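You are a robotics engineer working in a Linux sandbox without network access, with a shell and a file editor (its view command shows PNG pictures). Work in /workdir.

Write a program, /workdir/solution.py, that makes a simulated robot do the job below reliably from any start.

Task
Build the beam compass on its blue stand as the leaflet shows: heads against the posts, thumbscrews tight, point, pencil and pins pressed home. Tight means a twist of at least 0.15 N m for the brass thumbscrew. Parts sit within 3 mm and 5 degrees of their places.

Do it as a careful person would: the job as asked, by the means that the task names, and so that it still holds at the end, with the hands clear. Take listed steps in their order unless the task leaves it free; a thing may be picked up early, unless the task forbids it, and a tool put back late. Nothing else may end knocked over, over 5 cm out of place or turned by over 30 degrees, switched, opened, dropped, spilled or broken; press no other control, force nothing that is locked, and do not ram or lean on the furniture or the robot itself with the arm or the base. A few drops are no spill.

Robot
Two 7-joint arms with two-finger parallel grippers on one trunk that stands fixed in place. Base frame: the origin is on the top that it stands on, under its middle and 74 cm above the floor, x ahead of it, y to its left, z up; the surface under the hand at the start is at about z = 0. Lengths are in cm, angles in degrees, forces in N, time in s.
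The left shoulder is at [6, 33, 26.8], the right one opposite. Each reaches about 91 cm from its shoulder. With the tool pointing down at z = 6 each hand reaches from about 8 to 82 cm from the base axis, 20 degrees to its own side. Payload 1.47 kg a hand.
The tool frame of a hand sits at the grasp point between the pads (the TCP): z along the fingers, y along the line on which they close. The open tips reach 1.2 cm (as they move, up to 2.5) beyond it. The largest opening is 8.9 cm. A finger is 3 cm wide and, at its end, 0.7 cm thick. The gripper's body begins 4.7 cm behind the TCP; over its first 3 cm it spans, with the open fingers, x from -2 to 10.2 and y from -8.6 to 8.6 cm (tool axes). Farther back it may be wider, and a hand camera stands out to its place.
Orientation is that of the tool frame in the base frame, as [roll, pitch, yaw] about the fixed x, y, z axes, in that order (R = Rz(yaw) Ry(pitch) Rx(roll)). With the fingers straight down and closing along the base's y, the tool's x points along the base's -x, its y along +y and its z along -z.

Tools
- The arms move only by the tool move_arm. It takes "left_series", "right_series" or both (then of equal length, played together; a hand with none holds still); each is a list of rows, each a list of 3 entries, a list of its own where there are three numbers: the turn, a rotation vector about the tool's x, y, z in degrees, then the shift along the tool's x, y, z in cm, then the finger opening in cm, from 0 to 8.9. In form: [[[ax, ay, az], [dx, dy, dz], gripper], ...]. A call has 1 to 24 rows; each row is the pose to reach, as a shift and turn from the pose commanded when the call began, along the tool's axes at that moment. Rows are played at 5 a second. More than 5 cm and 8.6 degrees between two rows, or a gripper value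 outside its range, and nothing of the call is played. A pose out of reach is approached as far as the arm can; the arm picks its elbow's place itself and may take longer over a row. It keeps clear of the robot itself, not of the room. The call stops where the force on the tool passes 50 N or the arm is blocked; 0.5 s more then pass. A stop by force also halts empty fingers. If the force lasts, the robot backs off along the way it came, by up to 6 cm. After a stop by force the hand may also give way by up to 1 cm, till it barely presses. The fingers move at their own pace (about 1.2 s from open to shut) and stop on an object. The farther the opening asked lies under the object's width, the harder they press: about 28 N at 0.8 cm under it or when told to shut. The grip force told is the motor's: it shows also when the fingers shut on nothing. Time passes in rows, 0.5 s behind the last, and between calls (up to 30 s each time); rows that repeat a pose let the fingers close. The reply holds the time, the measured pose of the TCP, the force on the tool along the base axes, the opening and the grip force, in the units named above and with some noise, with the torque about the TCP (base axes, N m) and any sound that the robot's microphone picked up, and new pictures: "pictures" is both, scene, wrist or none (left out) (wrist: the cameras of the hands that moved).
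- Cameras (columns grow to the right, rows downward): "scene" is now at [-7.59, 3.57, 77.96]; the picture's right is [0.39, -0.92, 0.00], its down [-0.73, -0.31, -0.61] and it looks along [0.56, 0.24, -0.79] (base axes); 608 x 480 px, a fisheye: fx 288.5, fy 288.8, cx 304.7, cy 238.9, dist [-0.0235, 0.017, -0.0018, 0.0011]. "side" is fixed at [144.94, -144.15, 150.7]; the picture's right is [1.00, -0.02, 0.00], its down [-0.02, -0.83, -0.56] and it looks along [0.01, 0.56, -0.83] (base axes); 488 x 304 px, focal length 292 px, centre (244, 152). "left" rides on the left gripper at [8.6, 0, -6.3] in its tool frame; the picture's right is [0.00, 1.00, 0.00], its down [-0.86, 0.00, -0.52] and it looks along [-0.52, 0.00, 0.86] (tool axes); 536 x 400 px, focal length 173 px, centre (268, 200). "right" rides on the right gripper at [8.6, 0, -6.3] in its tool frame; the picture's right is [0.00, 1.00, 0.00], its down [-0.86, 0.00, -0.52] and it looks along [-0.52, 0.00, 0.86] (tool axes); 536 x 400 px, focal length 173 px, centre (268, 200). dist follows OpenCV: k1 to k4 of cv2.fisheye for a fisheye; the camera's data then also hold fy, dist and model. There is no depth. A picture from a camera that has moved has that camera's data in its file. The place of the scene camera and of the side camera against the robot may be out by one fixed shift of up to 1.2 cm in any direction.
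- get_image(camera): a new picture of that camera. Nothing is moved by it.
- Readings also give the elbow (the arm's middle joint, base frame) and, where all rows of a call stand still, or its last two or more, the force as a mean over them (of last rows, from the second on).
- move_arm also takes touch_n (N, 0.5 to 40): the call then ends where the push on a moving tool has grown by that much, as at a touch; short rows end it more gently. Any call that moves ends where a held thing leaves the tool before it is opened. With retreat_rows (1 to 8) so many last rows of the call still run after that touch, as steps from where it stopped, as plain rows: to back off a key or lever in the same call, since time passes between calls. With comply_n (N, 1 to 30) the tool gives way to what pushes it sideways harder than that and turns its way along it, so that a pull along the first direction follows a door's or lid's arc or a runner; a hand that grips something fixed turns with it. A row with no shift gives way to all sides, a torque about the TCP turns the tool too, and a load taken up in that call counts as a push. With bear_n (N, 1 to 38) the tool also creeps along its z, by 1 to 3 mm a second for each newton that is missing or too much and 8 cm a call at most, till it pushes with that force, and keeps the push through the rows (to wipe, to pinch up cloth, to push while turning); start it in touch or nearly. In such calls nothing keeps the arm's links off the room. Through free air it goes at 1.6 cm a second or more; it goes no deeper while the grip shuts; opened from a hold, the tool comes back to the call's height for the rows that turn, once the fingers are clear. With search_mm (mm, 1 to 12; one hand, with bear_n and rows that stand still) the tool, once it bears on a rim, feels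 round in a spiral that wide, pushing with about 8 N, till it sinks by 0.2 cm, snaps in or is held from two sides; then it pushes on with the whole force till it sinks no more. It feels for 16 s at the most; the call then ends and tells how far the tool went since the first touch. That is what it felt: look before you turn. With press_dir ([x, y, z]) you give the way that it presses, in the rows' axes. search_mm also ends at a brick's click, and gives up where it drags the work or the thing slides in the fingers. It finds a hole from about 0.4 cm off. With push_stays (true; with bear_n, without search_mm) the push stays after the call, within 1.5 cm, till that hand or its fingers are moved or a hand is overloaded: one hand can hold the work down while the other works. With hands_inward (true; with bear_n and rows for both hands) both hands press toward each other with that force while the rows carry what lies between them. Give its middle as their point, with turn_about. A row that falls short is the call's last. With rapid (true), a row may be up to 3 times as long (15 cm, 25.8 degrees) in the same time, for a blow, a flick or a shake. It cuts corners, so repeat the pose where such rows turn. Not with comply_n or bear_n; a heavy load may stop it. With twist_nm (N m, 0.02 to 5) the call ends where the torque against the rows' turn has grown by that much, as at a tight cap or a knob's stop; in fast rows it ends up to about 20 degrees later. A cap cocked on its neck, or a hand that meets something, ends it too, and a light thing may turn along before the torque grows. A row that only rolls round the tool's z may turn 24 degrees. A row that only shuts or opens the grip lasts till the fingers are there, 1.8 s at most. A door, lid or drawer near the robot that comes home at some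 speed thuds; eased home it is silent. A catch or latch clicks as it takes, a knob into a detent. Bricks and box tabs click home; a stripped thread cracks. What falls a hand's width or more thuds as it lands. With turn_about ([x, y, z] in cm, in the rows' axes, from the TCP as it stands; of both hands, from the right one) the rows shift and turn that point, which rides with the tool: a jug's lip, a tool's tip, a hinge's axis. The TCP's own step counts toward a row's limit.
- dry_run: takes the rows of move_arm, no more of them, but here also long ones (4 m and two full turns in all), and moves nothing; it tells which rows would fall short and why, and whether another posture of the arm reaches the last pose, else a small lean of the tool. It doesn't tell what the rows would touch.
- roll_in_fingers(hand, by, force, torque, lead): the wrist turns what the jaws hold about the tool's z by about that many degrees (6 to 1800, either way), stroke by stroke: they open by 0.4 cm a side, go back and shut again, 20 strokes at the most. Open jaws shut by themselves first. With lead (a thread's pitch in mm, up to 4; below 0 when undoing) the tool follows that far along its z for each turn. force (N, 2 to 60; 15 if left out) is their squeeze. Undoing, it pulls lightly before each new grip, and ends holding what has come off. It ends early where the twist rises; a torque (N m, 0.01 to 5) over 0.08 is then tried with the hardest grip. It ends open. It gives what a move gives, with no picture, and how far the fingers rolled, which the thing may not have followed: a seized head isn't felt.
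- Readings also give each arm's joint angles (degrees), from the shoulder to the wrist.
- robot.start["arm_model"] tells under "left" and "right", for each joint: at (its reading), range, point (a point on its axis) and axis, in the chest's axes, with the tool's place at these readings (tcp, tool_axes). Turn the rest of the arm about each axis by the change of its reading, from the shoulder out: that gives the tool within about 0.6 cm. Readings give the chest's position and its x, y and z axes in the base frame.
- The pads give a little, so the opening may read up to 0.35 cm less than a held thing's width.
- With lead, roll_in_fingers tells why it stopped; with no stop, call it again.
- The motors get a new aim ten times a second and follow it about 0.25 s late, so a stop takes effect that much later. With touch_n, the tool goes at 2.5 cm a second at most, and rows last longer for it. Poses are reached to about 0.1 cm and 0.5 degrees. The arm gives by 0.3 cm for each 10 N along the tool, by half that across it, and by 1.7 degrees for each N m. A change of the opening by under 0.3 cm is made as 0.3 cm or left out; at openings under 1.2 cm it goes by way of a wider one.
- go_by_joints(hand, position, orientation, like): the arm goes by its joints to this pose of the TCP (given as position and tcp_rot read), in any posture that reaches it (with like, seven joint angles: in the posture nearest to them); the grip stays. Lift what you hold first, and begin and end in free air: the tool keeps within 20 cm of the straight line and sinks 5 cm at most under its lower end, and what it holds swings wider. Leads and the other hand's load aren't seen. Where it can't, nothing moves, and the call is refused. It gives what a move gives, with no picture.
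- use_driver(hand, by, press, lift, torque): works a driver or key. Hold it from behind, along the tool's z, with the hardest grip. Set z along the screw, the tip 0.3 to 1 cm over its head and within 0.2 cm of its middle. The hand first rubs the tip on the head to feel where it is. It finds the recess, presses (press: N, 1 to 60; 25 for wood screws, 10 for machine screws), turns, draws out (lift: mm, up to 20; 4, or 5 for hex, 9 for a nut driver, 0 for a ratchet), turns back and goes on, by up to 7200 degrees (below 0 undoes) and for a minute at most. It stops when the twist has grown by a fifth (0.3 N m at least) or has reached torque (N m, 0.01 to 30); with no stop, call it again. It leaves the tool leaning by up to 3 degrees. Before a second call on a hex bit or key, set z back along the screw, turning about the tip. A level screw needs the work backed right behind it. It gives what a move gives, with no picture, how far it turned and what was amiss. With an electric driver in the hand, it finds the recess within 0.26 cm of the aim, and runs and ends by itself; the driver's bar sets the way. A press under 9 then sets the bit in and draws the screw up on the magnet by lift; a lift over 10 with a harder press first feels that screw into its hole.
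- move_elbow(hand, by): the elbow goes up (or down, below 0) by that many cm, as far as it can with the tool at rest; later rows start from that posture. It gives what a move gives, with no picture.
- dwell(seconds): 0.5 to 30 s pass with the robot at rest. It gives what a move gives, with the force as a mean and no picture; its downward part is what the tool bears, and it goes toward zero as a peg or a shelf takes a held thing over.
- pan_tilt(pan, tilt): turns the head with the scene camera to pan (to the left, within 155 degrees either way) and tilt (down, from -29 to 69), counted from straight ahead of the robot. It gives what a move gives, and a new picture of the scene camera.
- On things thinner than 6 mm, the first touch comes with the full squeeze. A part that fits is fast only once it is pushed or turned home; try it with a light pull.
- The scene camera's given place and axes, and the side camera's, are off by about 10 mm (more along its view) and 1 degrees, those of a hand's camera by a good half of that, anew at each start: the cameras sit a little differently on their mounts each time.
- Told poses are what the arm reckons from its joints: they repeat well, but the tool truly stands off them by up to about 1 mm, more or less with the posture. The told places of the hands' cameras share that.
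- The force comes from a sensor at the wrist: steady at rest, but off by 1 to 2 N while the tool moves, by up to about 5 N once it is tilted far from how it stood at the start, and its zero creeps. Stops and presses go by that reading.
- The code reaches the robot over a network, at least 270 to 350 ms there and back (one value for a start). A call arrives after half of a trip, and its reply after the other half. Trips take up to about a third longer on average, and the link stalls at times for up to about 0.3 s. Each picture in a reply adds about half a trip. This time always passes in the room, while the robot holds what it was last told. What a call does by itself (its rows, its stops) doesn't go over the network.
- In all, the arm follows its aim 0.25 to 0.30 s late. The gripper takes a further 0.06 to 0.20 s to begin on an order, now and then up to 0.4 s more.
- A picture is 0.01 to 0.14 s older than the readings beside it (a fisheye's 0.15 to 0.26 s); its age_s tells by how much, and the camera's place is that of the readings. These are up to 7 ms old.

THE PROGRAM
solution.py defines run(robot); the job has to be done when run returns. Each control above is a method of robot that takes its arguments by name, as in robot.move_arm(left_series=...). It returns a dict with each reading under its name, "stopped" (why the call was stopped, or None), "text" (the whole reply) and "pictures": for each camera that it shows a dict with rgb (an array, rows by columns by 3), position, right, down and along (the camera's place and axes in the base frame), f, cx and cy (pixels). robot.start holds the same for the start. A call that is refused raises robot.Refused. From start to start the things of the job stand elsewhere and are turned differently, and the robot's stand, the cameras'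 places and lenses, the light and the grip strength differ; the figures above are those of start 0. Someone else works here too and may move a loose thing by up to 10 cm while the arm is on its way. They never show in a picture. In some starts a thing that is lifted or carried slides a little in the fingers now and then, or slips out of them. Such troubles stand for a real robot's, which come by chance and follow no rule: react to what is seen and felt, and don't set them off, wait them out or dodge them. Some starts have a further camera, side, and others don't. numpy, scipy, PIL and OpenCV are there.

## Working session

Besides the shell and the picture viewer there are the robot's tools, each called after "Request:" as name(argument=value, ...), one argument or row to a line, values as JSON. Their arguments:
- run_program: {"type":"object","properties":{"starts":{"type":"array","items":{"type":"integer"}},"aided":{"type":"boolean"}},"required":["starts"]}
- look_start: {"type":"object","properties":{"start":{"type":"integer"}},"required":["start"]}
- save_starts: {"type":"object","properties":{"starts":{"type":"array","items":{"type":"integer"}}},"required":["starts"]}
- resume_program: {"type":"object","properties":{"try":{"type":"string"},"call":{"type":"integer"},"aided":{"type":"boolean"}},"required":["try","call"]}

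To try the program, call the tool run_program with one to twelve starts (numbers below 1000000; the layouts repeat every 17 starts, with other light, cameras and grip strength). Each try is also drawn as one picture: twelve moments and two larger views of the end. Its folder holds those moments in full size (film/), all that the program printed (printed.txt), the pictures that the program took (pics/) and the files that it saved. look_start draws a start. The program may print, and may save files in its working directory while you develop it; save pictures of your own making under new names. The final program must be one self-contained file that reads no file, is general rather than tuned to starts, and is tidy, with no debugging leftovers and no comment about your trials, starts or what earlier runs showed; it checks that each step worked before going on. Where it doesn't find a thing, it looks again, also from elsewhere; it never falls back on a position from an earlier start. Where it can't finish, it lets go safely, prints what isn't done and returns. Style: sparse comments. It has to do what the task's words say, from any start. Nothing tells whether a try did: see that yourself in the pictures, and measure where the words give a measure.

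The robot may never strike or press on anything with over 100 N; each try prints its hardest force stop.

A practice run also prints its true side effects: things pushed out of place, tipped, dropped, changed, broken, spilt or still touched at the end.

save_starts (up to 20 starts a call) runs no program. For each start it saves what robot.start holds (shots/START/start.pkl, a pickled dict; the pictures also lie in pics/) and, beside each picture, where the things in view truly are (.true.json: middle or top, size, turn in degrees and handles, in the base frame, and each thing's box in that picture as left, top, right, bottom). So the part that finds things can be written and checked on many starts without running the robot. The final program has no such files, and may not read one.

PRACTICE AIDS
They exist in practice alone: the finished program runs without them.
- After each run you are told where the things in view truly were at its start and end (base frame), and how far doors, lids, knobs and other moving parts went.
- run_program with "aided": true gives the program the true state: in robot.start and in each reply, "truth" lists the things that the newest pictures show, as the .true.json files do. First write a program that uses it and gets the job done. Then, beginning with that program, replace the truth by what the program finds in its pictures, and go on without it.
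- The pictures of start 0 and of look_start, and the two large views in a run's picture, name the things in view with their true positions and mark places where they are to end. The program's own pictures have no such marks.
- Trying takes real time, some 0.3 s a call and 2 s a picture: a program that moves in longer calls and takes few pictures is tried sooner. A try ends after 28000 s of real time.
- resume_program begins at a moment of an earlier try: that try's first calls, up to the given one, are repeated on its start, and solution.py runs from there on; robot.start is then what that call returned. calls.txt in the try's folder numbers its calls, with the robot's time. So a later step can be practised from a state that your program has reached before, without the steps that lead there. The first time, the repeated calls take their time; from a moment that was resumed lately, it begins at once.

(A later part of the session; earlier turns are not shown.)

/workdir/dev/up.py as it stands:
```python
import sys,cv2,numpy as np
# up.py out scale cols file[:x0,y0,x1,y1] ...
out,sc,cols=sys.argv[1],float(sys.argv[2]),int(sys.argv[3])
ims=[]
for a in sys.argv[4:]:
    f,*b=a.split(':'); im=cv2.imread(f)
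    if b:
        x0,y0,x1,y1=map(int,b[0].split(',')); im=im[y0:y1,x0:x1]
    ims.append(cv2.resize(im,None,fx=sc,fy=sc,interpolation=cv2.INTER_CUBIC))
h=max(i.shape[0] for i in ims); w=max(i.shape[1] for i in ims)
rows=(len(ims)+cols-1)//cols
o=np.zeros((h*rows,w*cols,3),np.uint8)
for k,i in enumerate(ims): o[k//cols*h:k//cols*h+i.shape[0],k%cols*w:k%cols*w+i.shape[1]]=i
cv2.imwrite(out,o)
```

View /workdir/v/a.png

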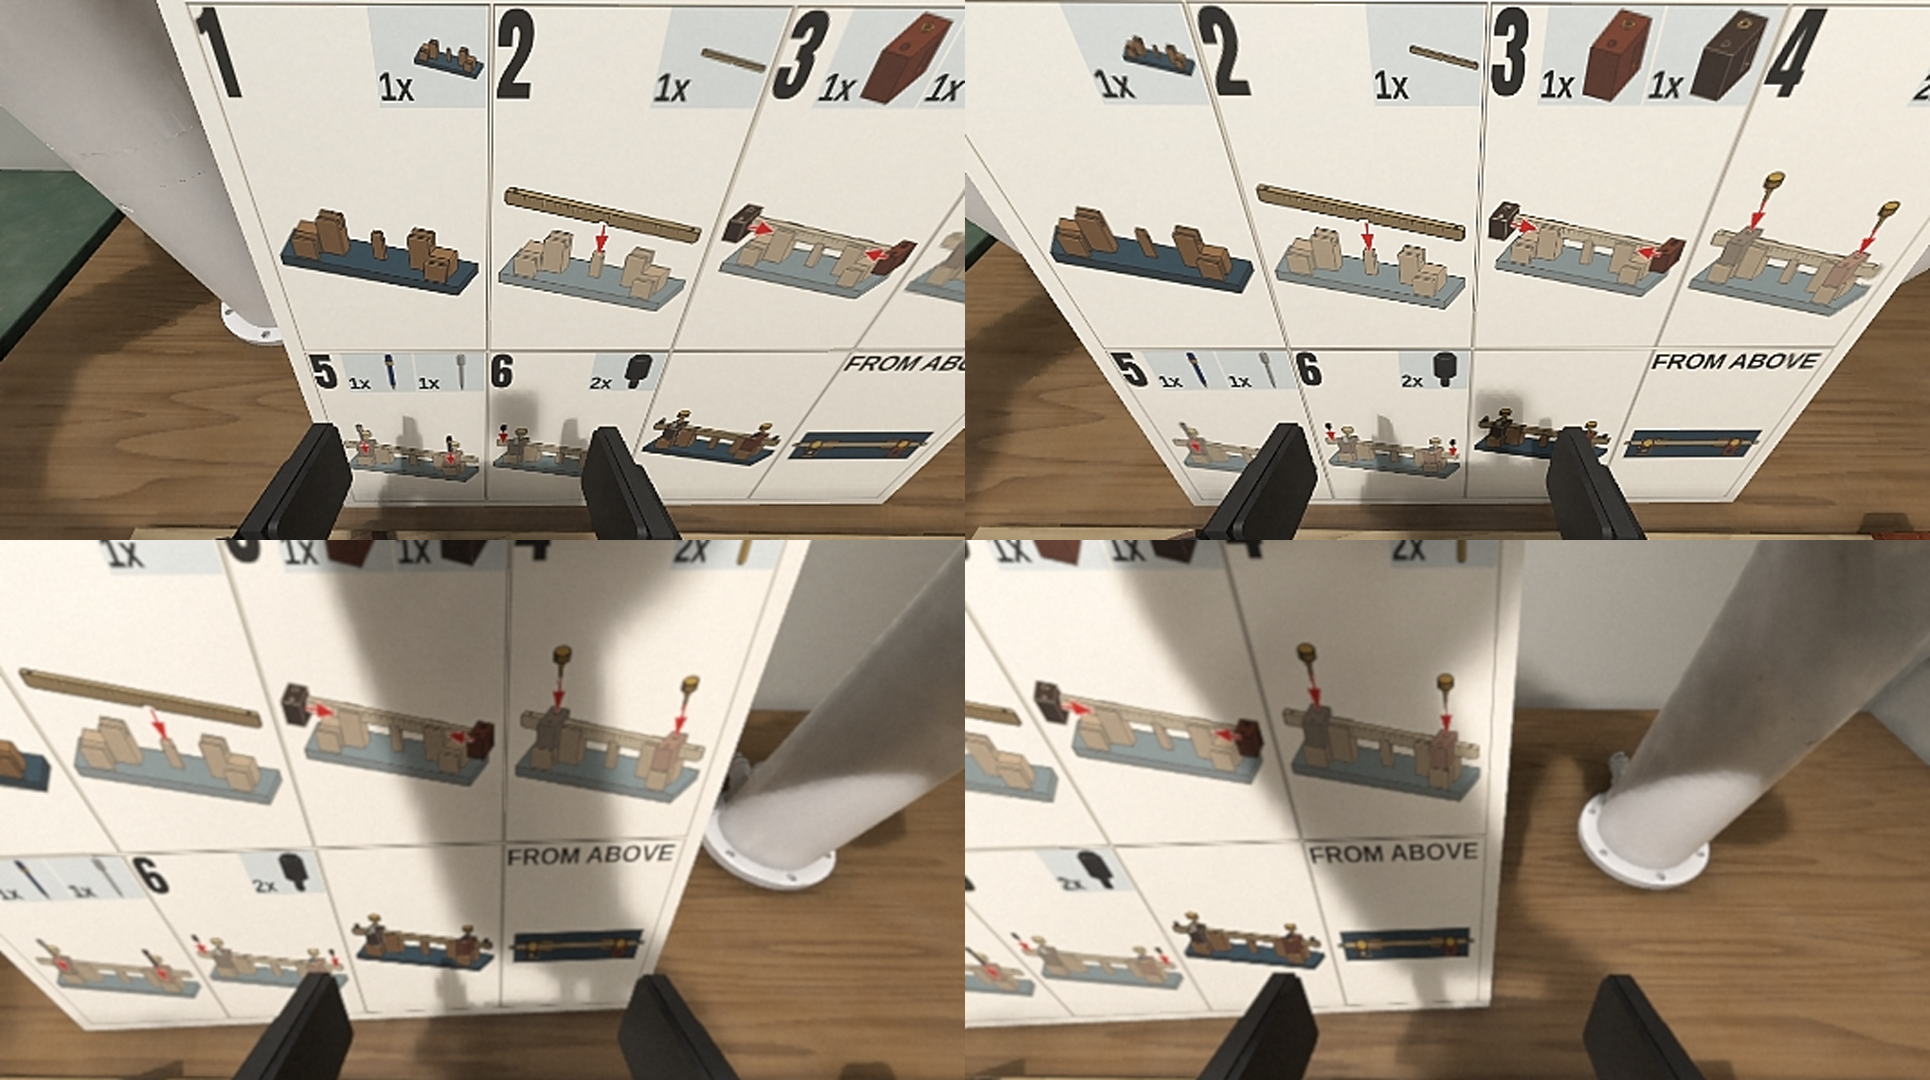

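View /workdir/v/b.png

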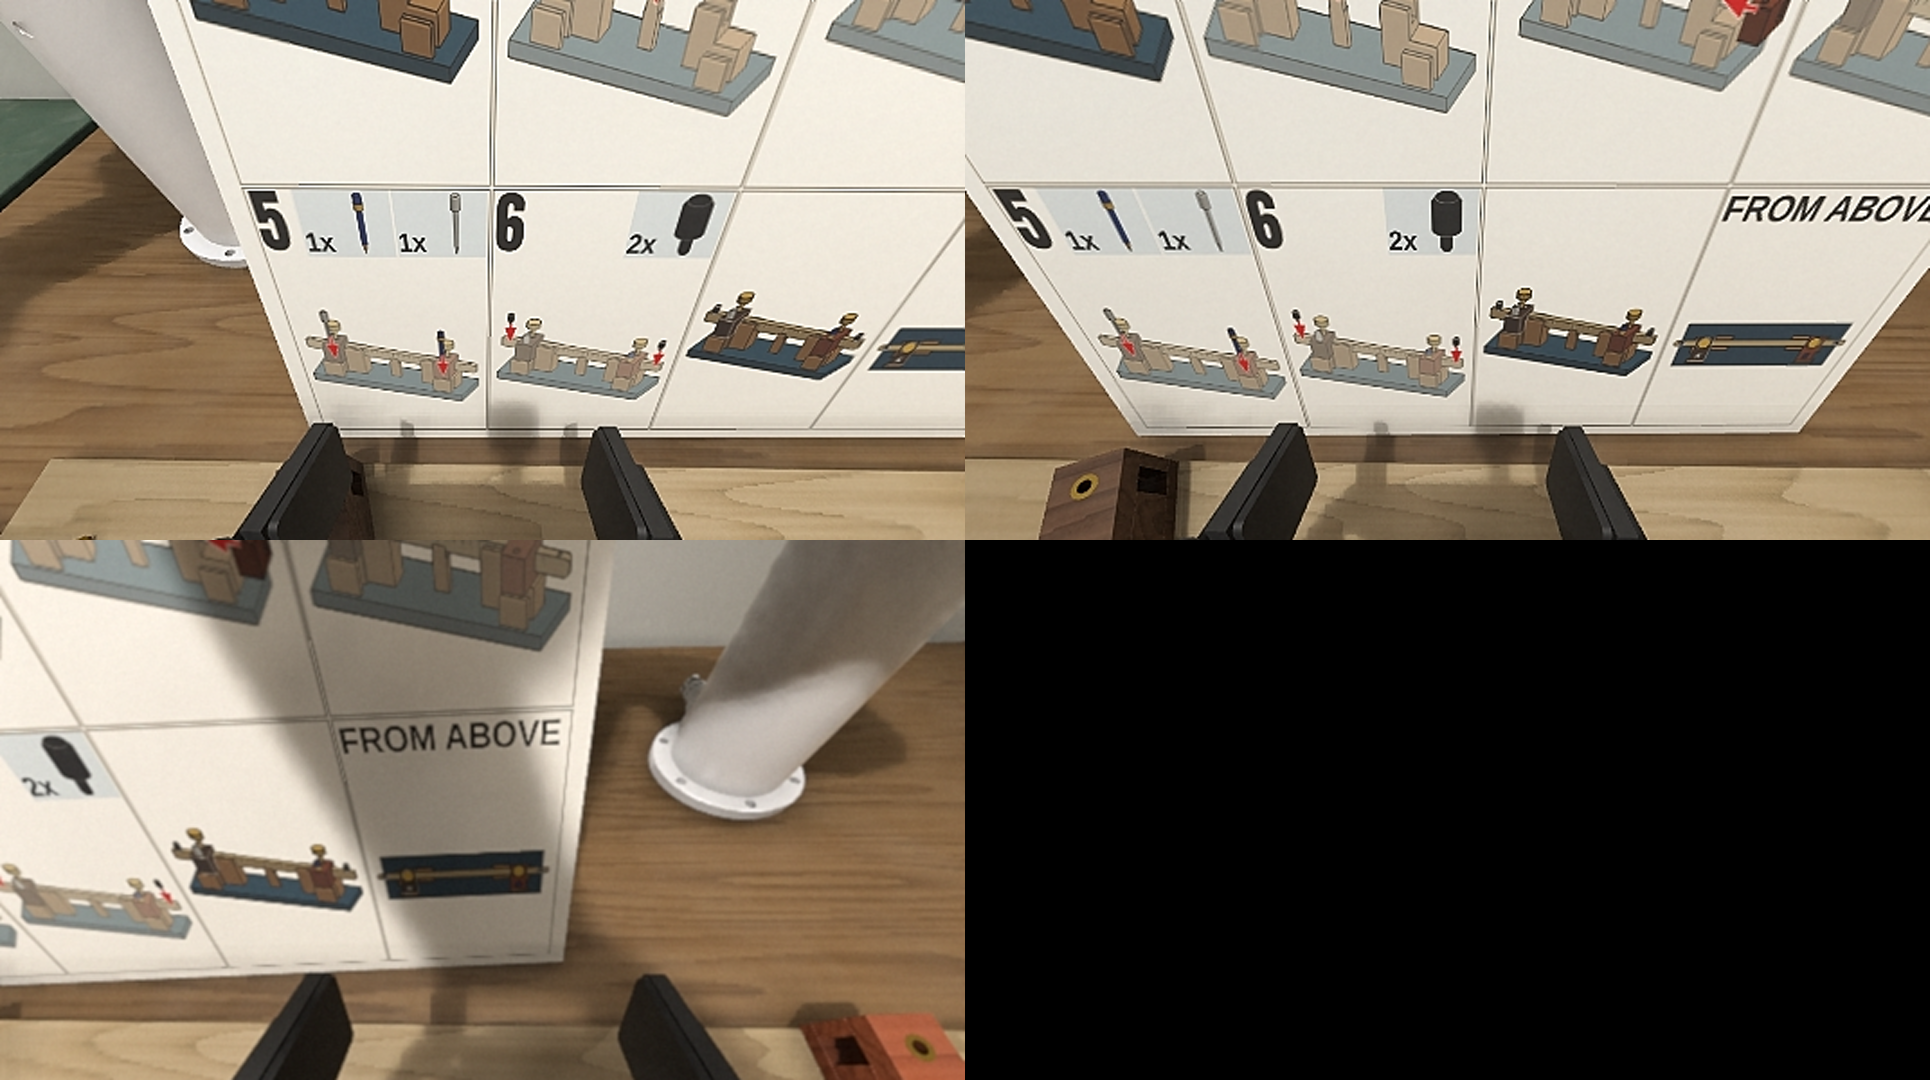

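```bash
cd /workdir; C=:118,20,418,260; python3 dev/up.py v/a.png 2.2 3 d2/0.png$C d2/1.png$C d2/2.png$C d2/6.png$C d2/7.png$C d2/9.png$C d2/13.png$C d2/17.png$C d2/18.png$C;  C=:168,50,368,230; python3 dev/up.py v/b.png 2.6 4 d2/20.png$C d2/21.png$C d2/22.png$C d2/23.png$C d2/25.png$C d2/26.png$C d2/27.png$C d2/28.png$C d2/29.png$C d2/30.png$C d2/31.png$C d2/57.png$C
```

```text
(no output)
```

View /workdir/v/a.png

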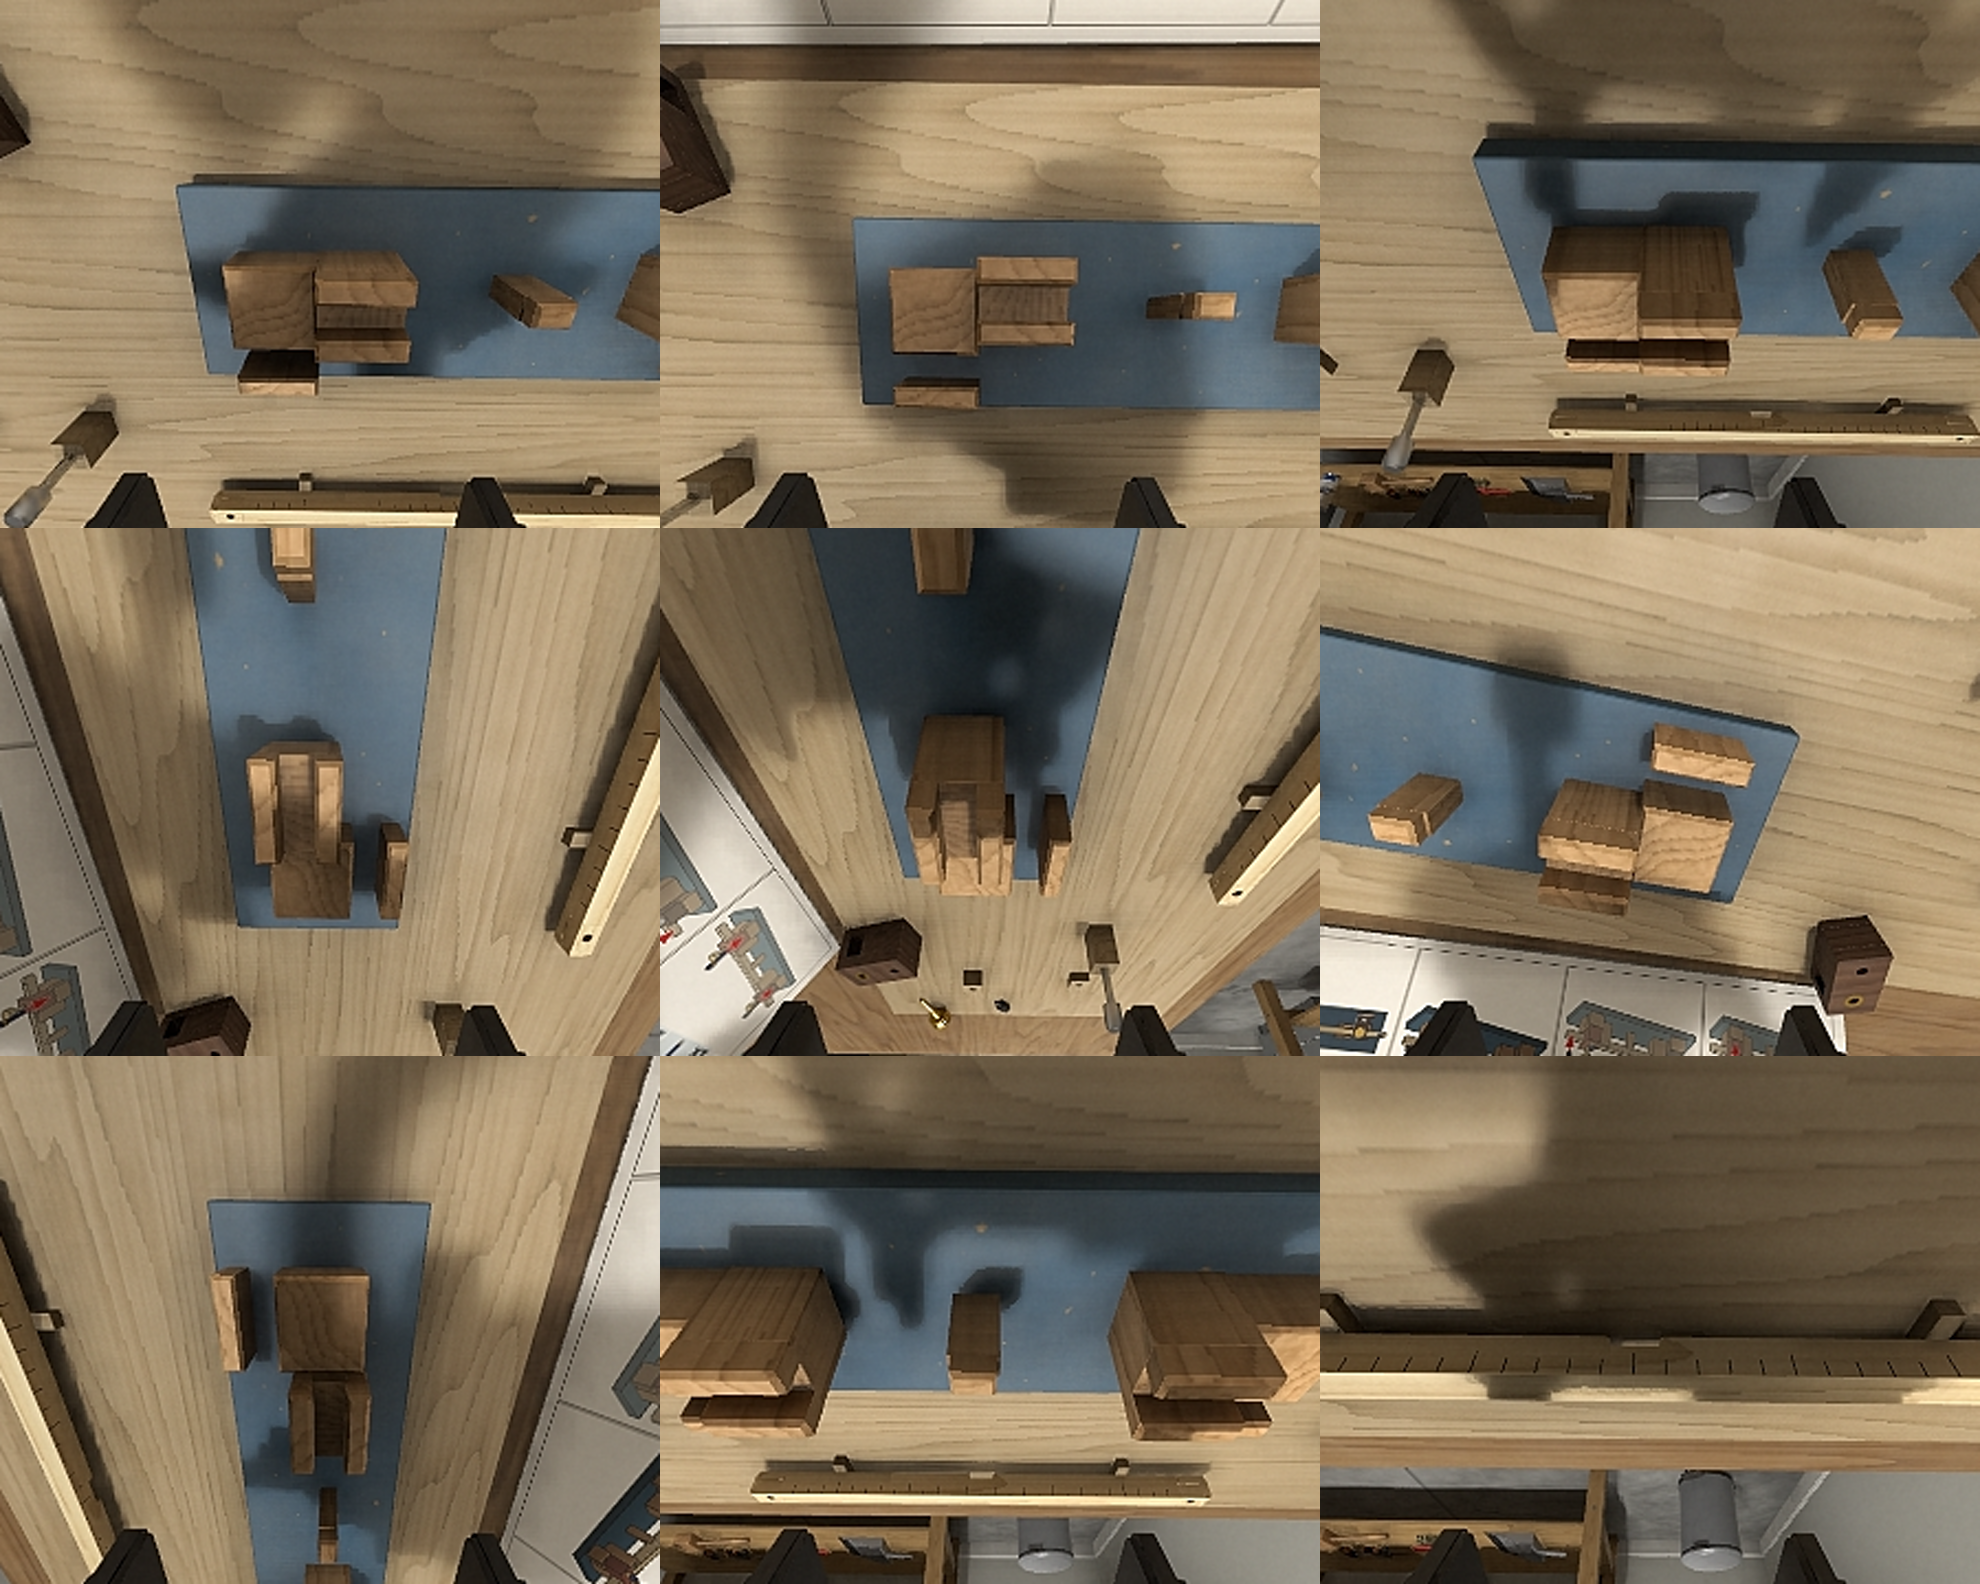

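View /workdir/v/b.png

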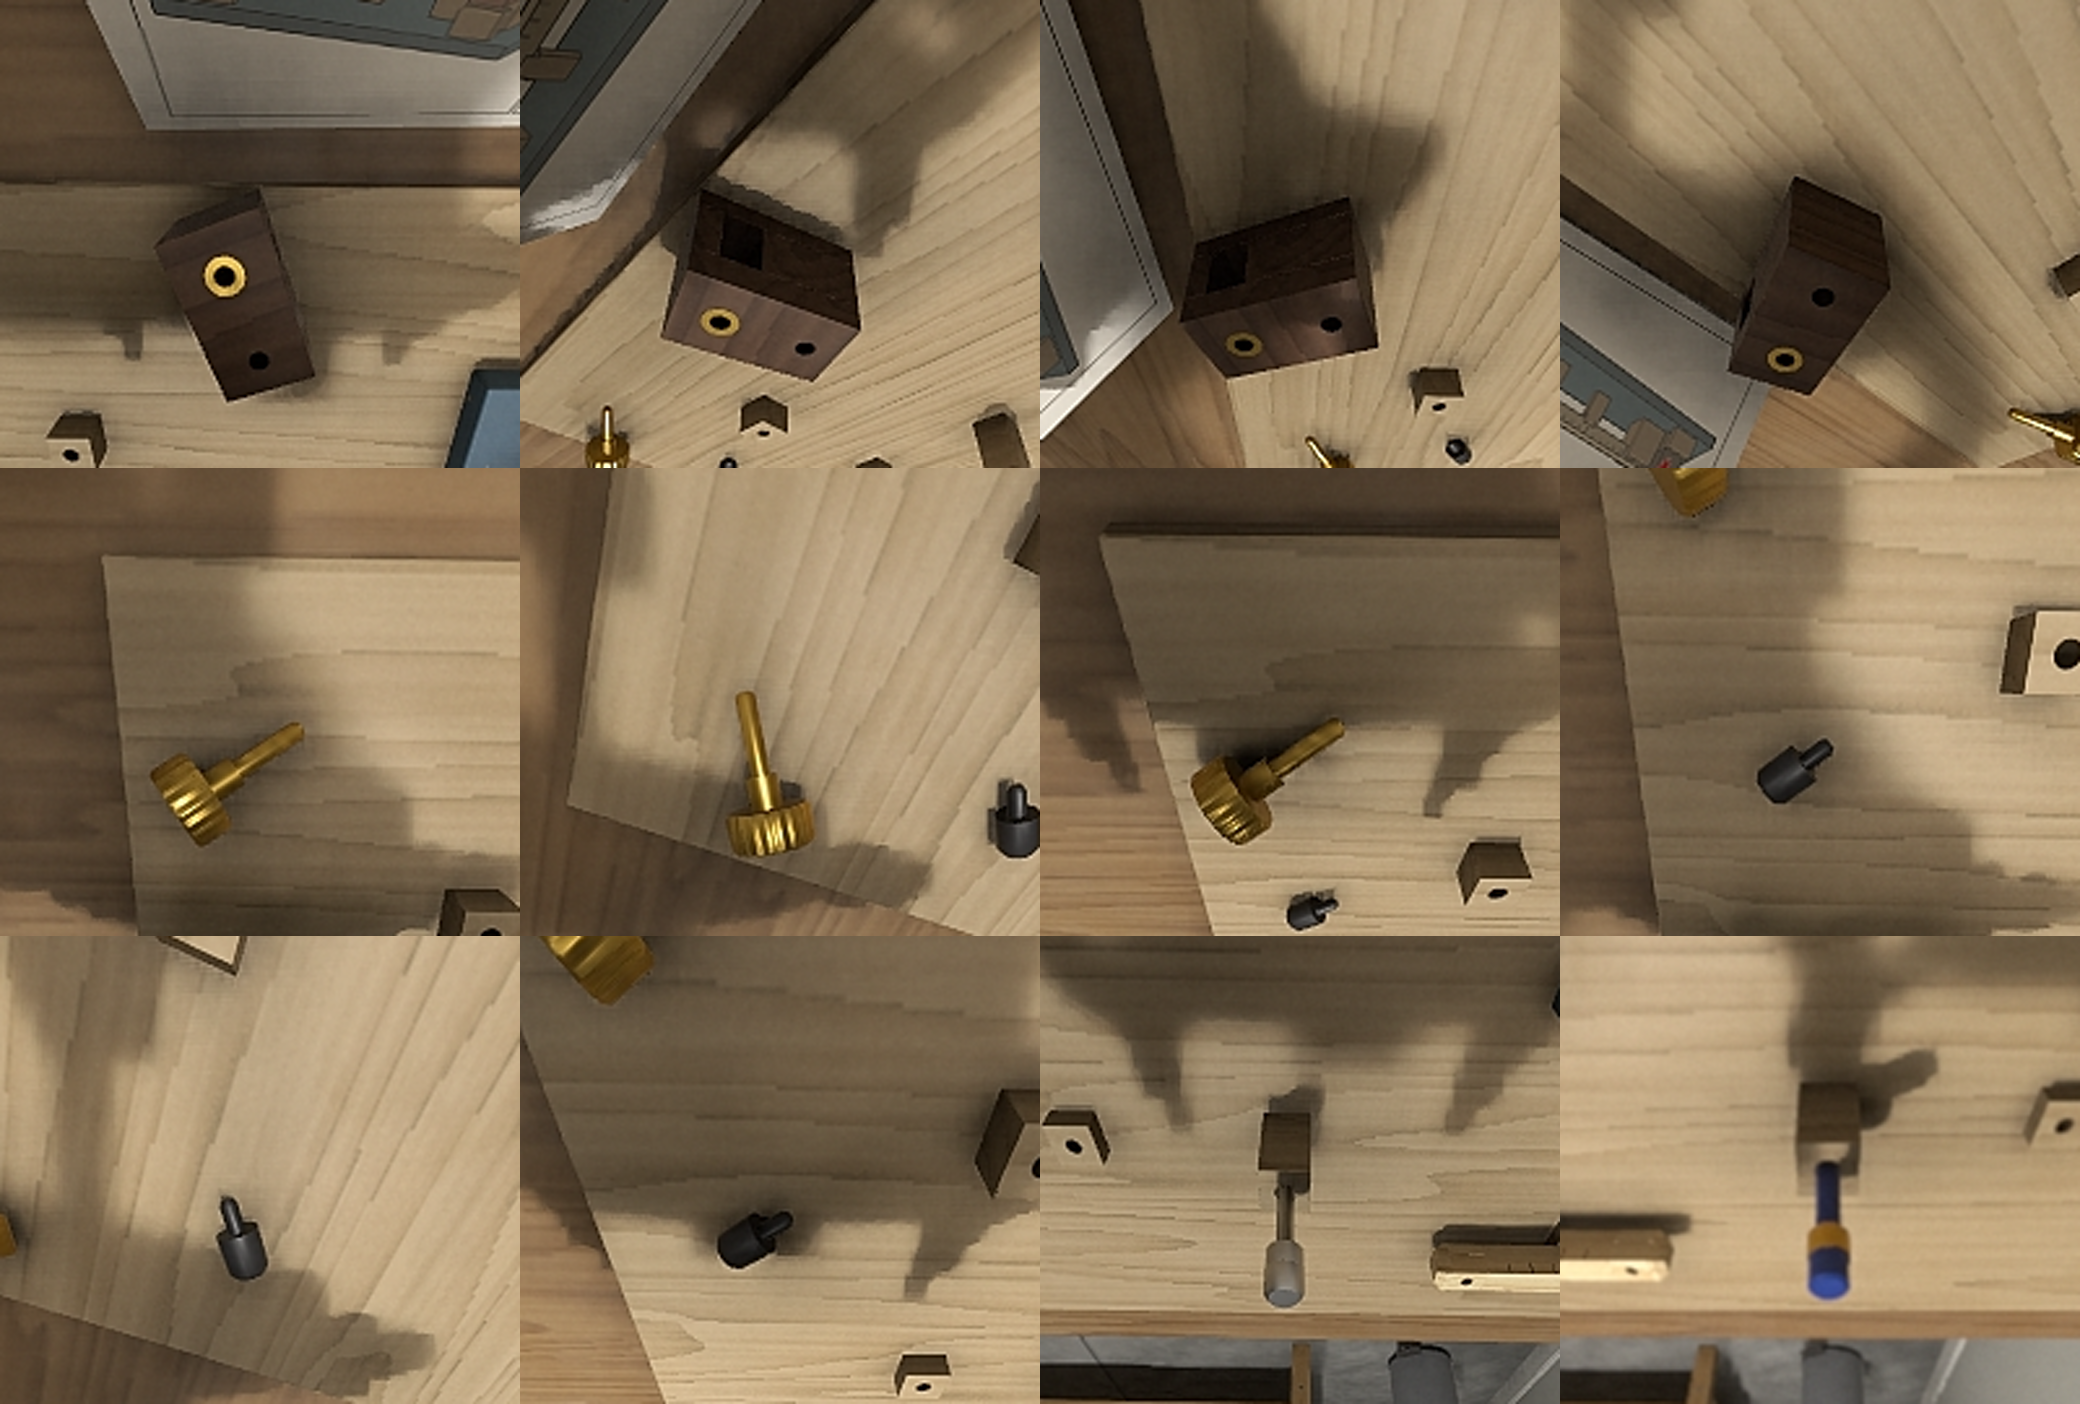

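```bash
cd /workdir/dev && cat > ba.py <<'E'
import pickle,cv2,numpy as np,sys
from scipy.spatial.transform import Rotation as Rot
from scipy.optimize import least_squares
log=pickle.load(open('../runs/004_start2/log.pkl','rb'))
def cam(p): return np.array(p['position'],float), np.stack([p['right'],p['down'],p['along']],1).astype(float)
def ortho(R):
    u,_,v=np.linalg.svd(R); return u@v
def corrected(p,x):
    c,R=cam(p); R=ortho(R)
    return c+R@x[:3], R@Rot.from_rotvec(x[3:6],degrees=True).as_matrix()
def proj(p,x,P):
    c,R=corrected(p,x); q=(P-c)@R
    f=p['f']*(1+x[6]); u=q[...,:2]/q[...,2:]; r2=(u**2).sum(-1,keepdims=True)
    return u*(1+x[7]*r2)*f+[p['cx']+x[8],p['cy']+x[9]]
def ray(p,x,uv):
    c,R=corrected(p,x); f=p['f']*(1+x[6]); u=(uv-[p['cx']+x[8],p['cy']+x[9]])/f; u0=u.copy()
    for _ in range(5): u=u0/(1+x[7]*(u**2).sum(-1,keepdims=True))
    return c,np.concatenate([u,np.ones(u.shape[:-1]+(1,))],-1)@R.T
def back(p,x,uv,z):
    c,d=ray(p,x,uv); return c+d*((z-c[2])/d[...,2:])
def rect(p,x,X,Y,z,s):
    P=np.stack([X,Y,np.full_like(X,z)],-1); uv=proj(p,x,P).astype(np.float32)
    c,R=corrected(p,x)
    g=np.log(p['rgb'].astype(np.float32).mean(2)+10)
    im=cv2.remap(g,uv[...,0],uv[...,1],cv2.INTER_CUBIC)
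    d=P-c; dist=np.linalg.norm(d,axis=-1)
    ok=(uv[...,0]>2)&(uv[...,0]<533)&(uv[...,1]>2)&(uv[...,1]<228)&(d@R[:,2]>0)&(dist<26)
    im=cv2.GaussianBlur(im,(0,0),0.9)-cv2.GaussianBlur(im,(0,0),3)
    return np.clip(im,-.04,.04),ok
def calib(side,ids):
    x=np.zeros(10); s=0.07
    X,Y=np.meshgrid(np.arange(28.5,60.5,s),np.arange(-37,47,s),indexing='ij')
    pics=[log[i]['pictures'][side] for i in ids]
    for it,(S,free) in enumerate([(22,6),(8,6),(4,6),(4,6)]):
        rs=[rect(p,x,X,Y,0.9,s) for p in pics]; M=[]; H=16
        for a in range(len(pics)):
            for b in range(a+1,len(pics)):
                ok=cv2.erode((rs[a][1]&rs[b][1]).astype(np.uint8),np.ones((2*H+1,2*H+1)))
                for i in range(H+S,X.shape[0]-H-S,40):
                    for j in range(H+S,X.shape[1]-H-S,40):
                        if not ok[i,j] or (abs(X[i,j]-39.5)<6 and abs(Y[i,j]-5)<16.5): continue
                        m=cv2.matchTemplate(rs[b][0][i-H-S:i+H+S+1,j-H-S:j+H+S+1],rs[a][0][i-H:i+H+1,j-H:j+H+1],cv2.TM_CCOEFF_NORMED)
                        u,v=np.unravel_index(m.argmax(),m.shape)
                        if m[u,v]<0.7 or min(u,v)==0 or max(u,v)==2*S: continue
                        n=m[u-1:u+2,v-1:v+2].astype(float); g=np.array([n[2,1]-n[0,1],n[1,2]-n[1,0]])/2
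                        hxy=(n[2,2]+n[0,0]-n[0,2]-n[2,0])/4
                        Hs=-np.array([[n[2,1]+n[0,1]-2*n[1,1],hxy],[hxy,n[1,2]+n[1,0]-2*n[1,1]]])
                        w,V=np.linalg.eigh(Hs)
                        if w[0]<0.01: continue
                        d=np.linalg.solve(Hs,g)+[u-S,v-S]
                        A=np.array([X[i,j],Y[i,j],.9]); B=A+[d[0]*s,d[1]*s,0]
                        M.append((a,b,proj(pics[a],x,A),proj(pics[b],x,B),(V*np.sqrt(w/0.1)).T))
        ia=np.array([m[0] for m in M]); ib=np.array([m[1] for m in M]); ua=np.array([m[2] for m in M]); ub=np.array([m[3] for m in M]); W=np.array([m[4] for m in M])
        def res(v,idx):
            xx=x.copy(); z=0.9
            xx[idx]=v[:len(idx)]
            if len(v)>len(idx): z+=v[-1]
            A=np.zeros((len(M),3)); B=A.copy()
            for k,p in enumerate(pics):
                A[ia==k]=back(p,xx,ua[ia==k],z); B[ib==k]=back(p,xx,ub[ib==k],z)
            return np.einsum('nij,nj->ni',W,(A-B)[:,:2]).ravel()
        idx=list(range(free))
        r=least_squares(res,x[idx],args=(idx,),loss='cauchy',f_scale=[.15,.05,.03,.03][it],x_scale='jac'); x[idx]=r.x
        print(side,len(M),x.round(3),np.median(abs(r.fun)).round(4))
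    for idx in ([0,1,2,3,4,5],[0,1,2,3,4,5,6],[0,1,2,3,4,5,6,7],list(range(10))):
        r=least_squares(res,np.r_[x[idx],0],args=(idx,),loss='cauchy',f_scale=.03,x_scale='jac'); print('   ',r.x.round(4),np.median(abs(r.fun)).round(4))
    return x
if __name__=='__main__':
    np.set_printoptions(suppress=True,linewidth=200)
    xr=calib('right',list(range(0,34))); xl=calib('left',[41,42,43,44,45,48,49,50,51,52,53,54,55,56,57,59,60,63])
    pickle.dump((xr,xl),open('cal2.pkl','wb'))
E
time python3 ba.py
```

```text
right 3628 [ 0.594 -0.018 -0.662 -0.272  0.066 -0.878  0.     0.     0.     0.   ] 0.0282
right 3898 [ 0.588 -0.028 -0.669 -0.312  0.085 -0.871  0.     0.     0.     0.   ] 0.0243
right 4007 [ 0.588 -0.029 -0.671 -0.316  0.085 -0.866  0.     0.     0.     0.   ] 0.0231
right 4003 [ 0.588 -0.029 -0.671 -0.317  0.085 -0.866  0.     0.     0.     0.   ] 0.0231
    [ 0.5792  0.0696 -0.7561 -0.2294  0.1093 -0.8483  0.1241] 0.0172
    [ 0.579   0.0696 -0.7654 -0.2287  0.1099 -0.8483  0.0006  0.1242] 0.0173
    [ 0.5792  0.0689 -0.7608 -0.2308  0.1097 -0.8487  0.0005 -0.0002  0.1242] 0.0172
    [ 0.5465  0.0606 -0.7497 -0.1827  0.0269 -0.8442  0.0001 -0.0002 -0.5991 -0.2357  0.1222] 0.0161
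left 1338 [-0.061  0.132  0.947  0.028 -0.176 -0.319  0.     0.     0.     0.   ] 0.0224
left 1316 [-0.045  0.136  0.935 -0.029 -0.238 -0.321  0.     0.     0.     0.   ] 0.0203
left 1311 [-0.067  0.145  0.944 -0.02  -0.188 -0.289  0.     0.     0.     0.   ] 0.0185
left 1319 [-0.067  0.145  0.944 -0.022 -0.188 -0.287  0.     0.     0.     0.   ] 0.018
    [-0.0646  0.1652  0.9317  0.0032 -0.1942 -0.2978  0.0209] 0.0181
    [-0.0648  0.1665  0.94    0.0046 -0.1953 -0.2984 -0.0006  0.0223] 0.018
    [-0.0606  0.1651  0.9866  0.0015 -0.2074 -0.2932 -0.0022 -0.0017  0.0197] 0.0179
    [-0.0897  0.1415  1.059   0.1973 -0.2445 -0.3134 -0.0054 -0.0015 -0.5028 -0.8899  0.0243] 0.017
real	0m23.633s
user	0m27.811s
sys	0m0.935s
```

```bash
cd /workdir/dev && cat > meas.py <<'E'
from ba import *
XR=np.array([0.5792,0.0696,-0.7561,-0.2294,0.1093,-0.8483,0,0,0,0]); XL=np.array([-0.0646,0.1652,0.9317,0.0032,-0.1942,-0.2978,0,0,0,0])
def pic(i):
    s=log[i]['side']; p=dict(log[i]['pictures'][s]); p['position']=p['position']-np.array([0,0,0.124 if s=='right' else 0.02]); return p,(XR if s=='right' else XL)
def plane(i,o,u,v,ur,vr,s=0.015,gain=1.0):
    p,x=pic(i); U,V=np.meshgrid(np.arange(*ur,s),np.arange(*vr,s))
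    P=np.array(o,float)+U[...,None]*np.array(u,float)+V[...,None]*np.array(v,float)
    uv=proj(p,x,P).astype(np.float32)
    im=cv2.remap(p['rgb'][...,::-1].copy(),uv[...,0],uv[...,1],cv2.INTER_CUBIC)
    im=(255*(im/255.)**(1/gain)).astype(np.uint8)
    for a in range(int(np.ceil(ur[0])),int(np.floor(ur[1]))+1):
        for b in range(int(np.ceil(vr[0])),int(np.floor(vr[1]))+1):
            q=(int((a-ur[0])/s),int((b-vr[0])/s)); cv2.drawMarker(im,q,(0,255,0),0,7)
        cv2.putText(im,str(a),(int((a-ur[0])/s),12),0,.45,(0,0,255))
    for b in range(int(np.ceil(vr[0])),int(np.floor(vr[1]))+1): cv2.putText(im,str(b),(2,int((b-vr[0])/s)),0,.45,(0,0,255))
    return im
def tile(ims,cols,out='../v/a.png'):
    h=max(i.shape[0] for i in ims); w=max(i.shape[1] for i in ims); rows=(len(ims)+cols-1)//cols
    o=np.zeros((h*rows,w*cols,3),np.uint8)
    for k,i in enumerate(ims): o[k//cols*h:k//cols*h+i.shape[0],k%cols*w:k%cols*w+i.shape[1]]=i
    cv2.imwrite(out,o)
E
python3 - <<'E'
import sys; sys.path.insert(0,'/workdir/dev')
import os; os.chdir('/workdir/dev')
from meas import *
o=[39.5,5,0]
ims=[plane(1,[39.5,5,8.2],[0,1,0],[1,0,0],(-15.5,2),(-3,5),0.02),
plane(1,[39.5,5,5.4],[0,1,0],[1,0,0],(-15.5,2),(-3,5),0.02),
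plane(2,[39.5-1.65,5,0],[0,1,0],[0,0,-1],(-15.5,2),(-9,0),0.02,1.5),
plane(17,[39.5-1.65,5,0],[0,1,0],[0,0,-1],(-15.5,2),(-9,0),0.02,1.5),
plane(7,[39.5,5-7,0],[1,0,0],[0,0,-1],(-5,5),(-9,0),0.02,1.5),
plane(17,[39.5-0.5,5,0],[0,1,0],[0,0,-1],(-5,5),(-9,0),0.02,1.5),
]
tile(ims,2)
E
```

```text
(no output)
```

View /workdir/v/a.png

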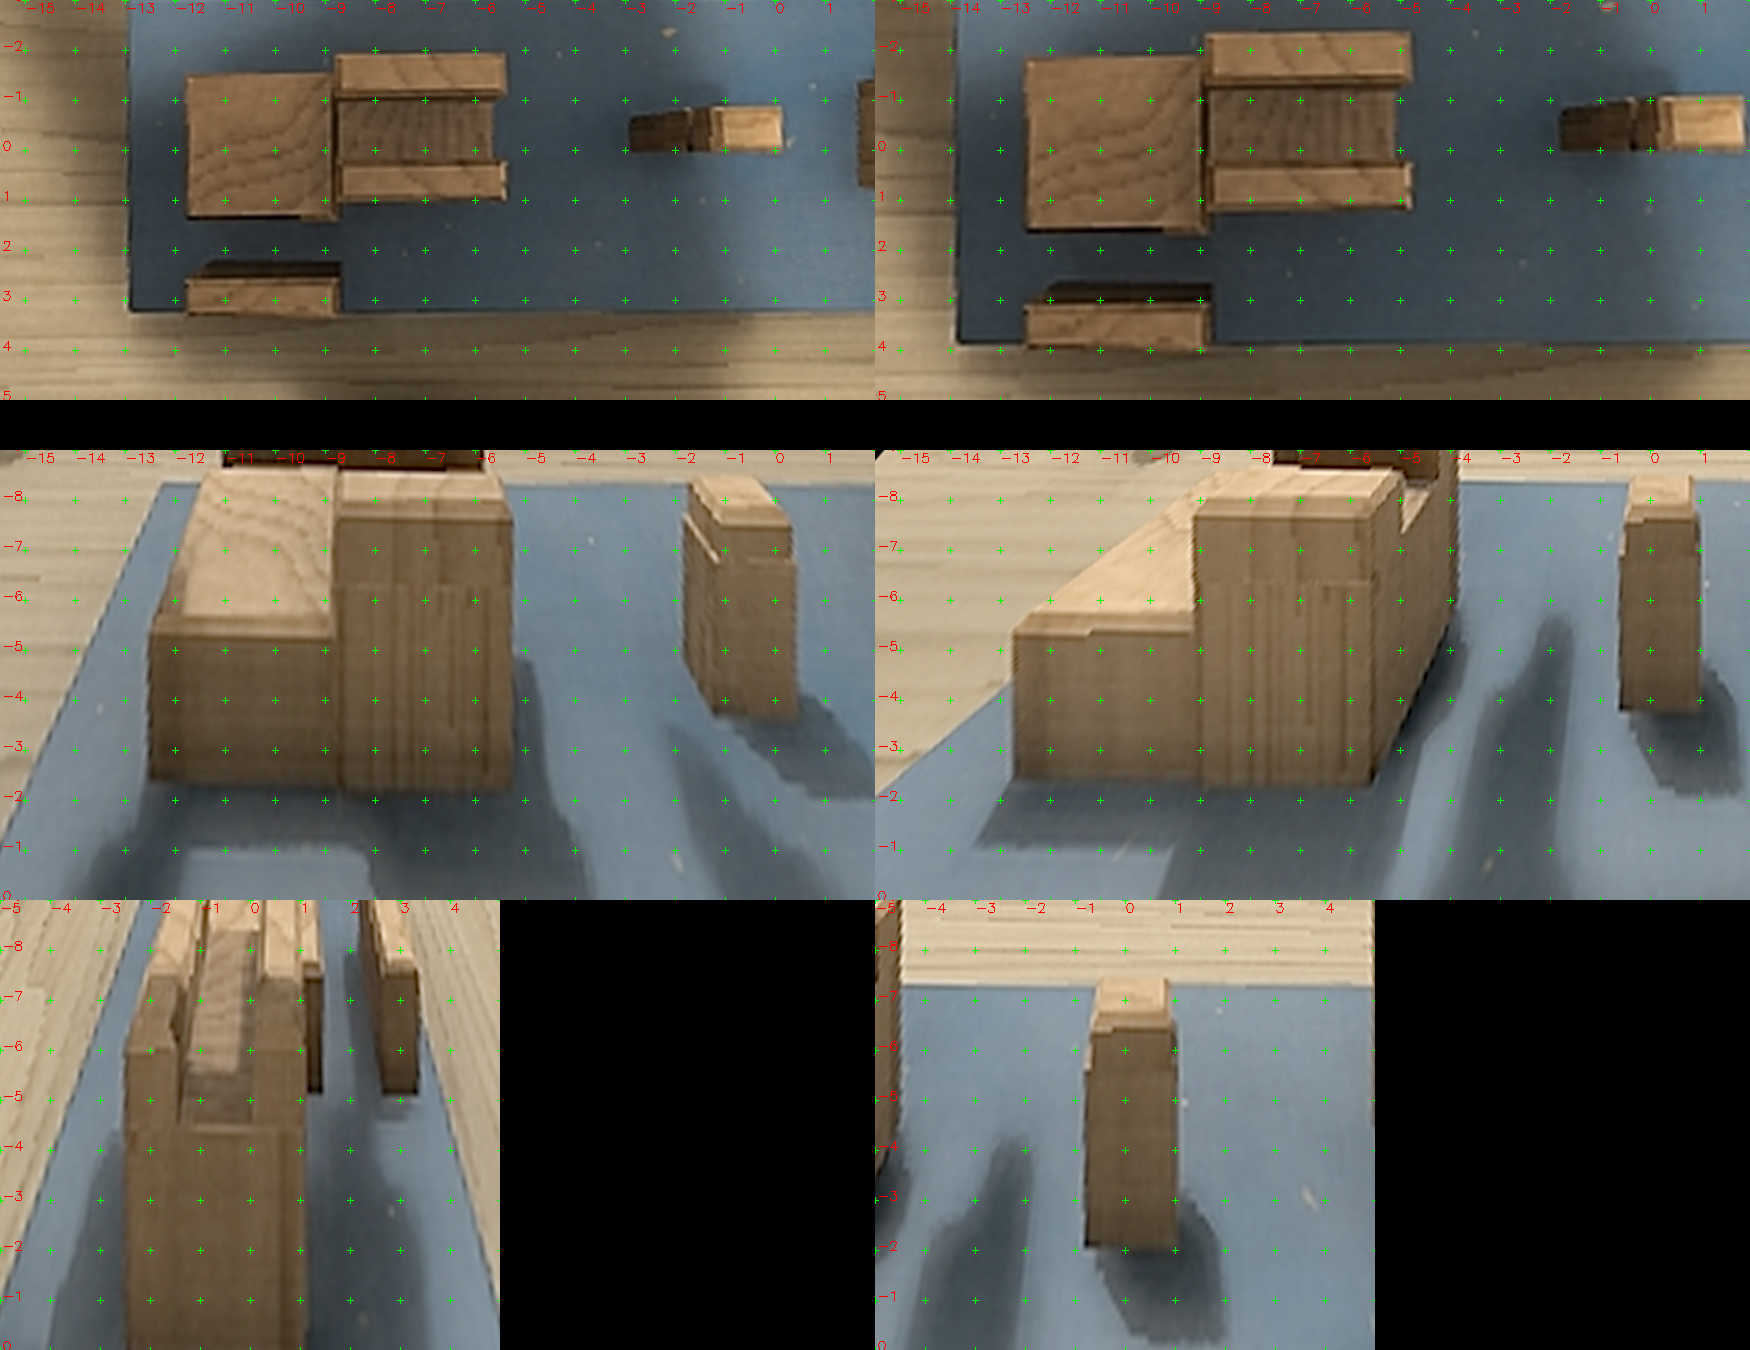

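```bash
cd /workdir; python3 dev/up.py v/a.png 0.62 5 $(for s in 0 1 2 3 4 5 6 7 8 9 10 11 12 13 14 15 16; do echo shots/$s/pics/000_scene.png; done); python3 dev/up.py v/b.png 0.9 4 $(for s in 0 3 4 5 7 8 9 11 12 13 14 16; do echo shots/$s/pics/000_left.png; done)
```

```text
(no output)
```

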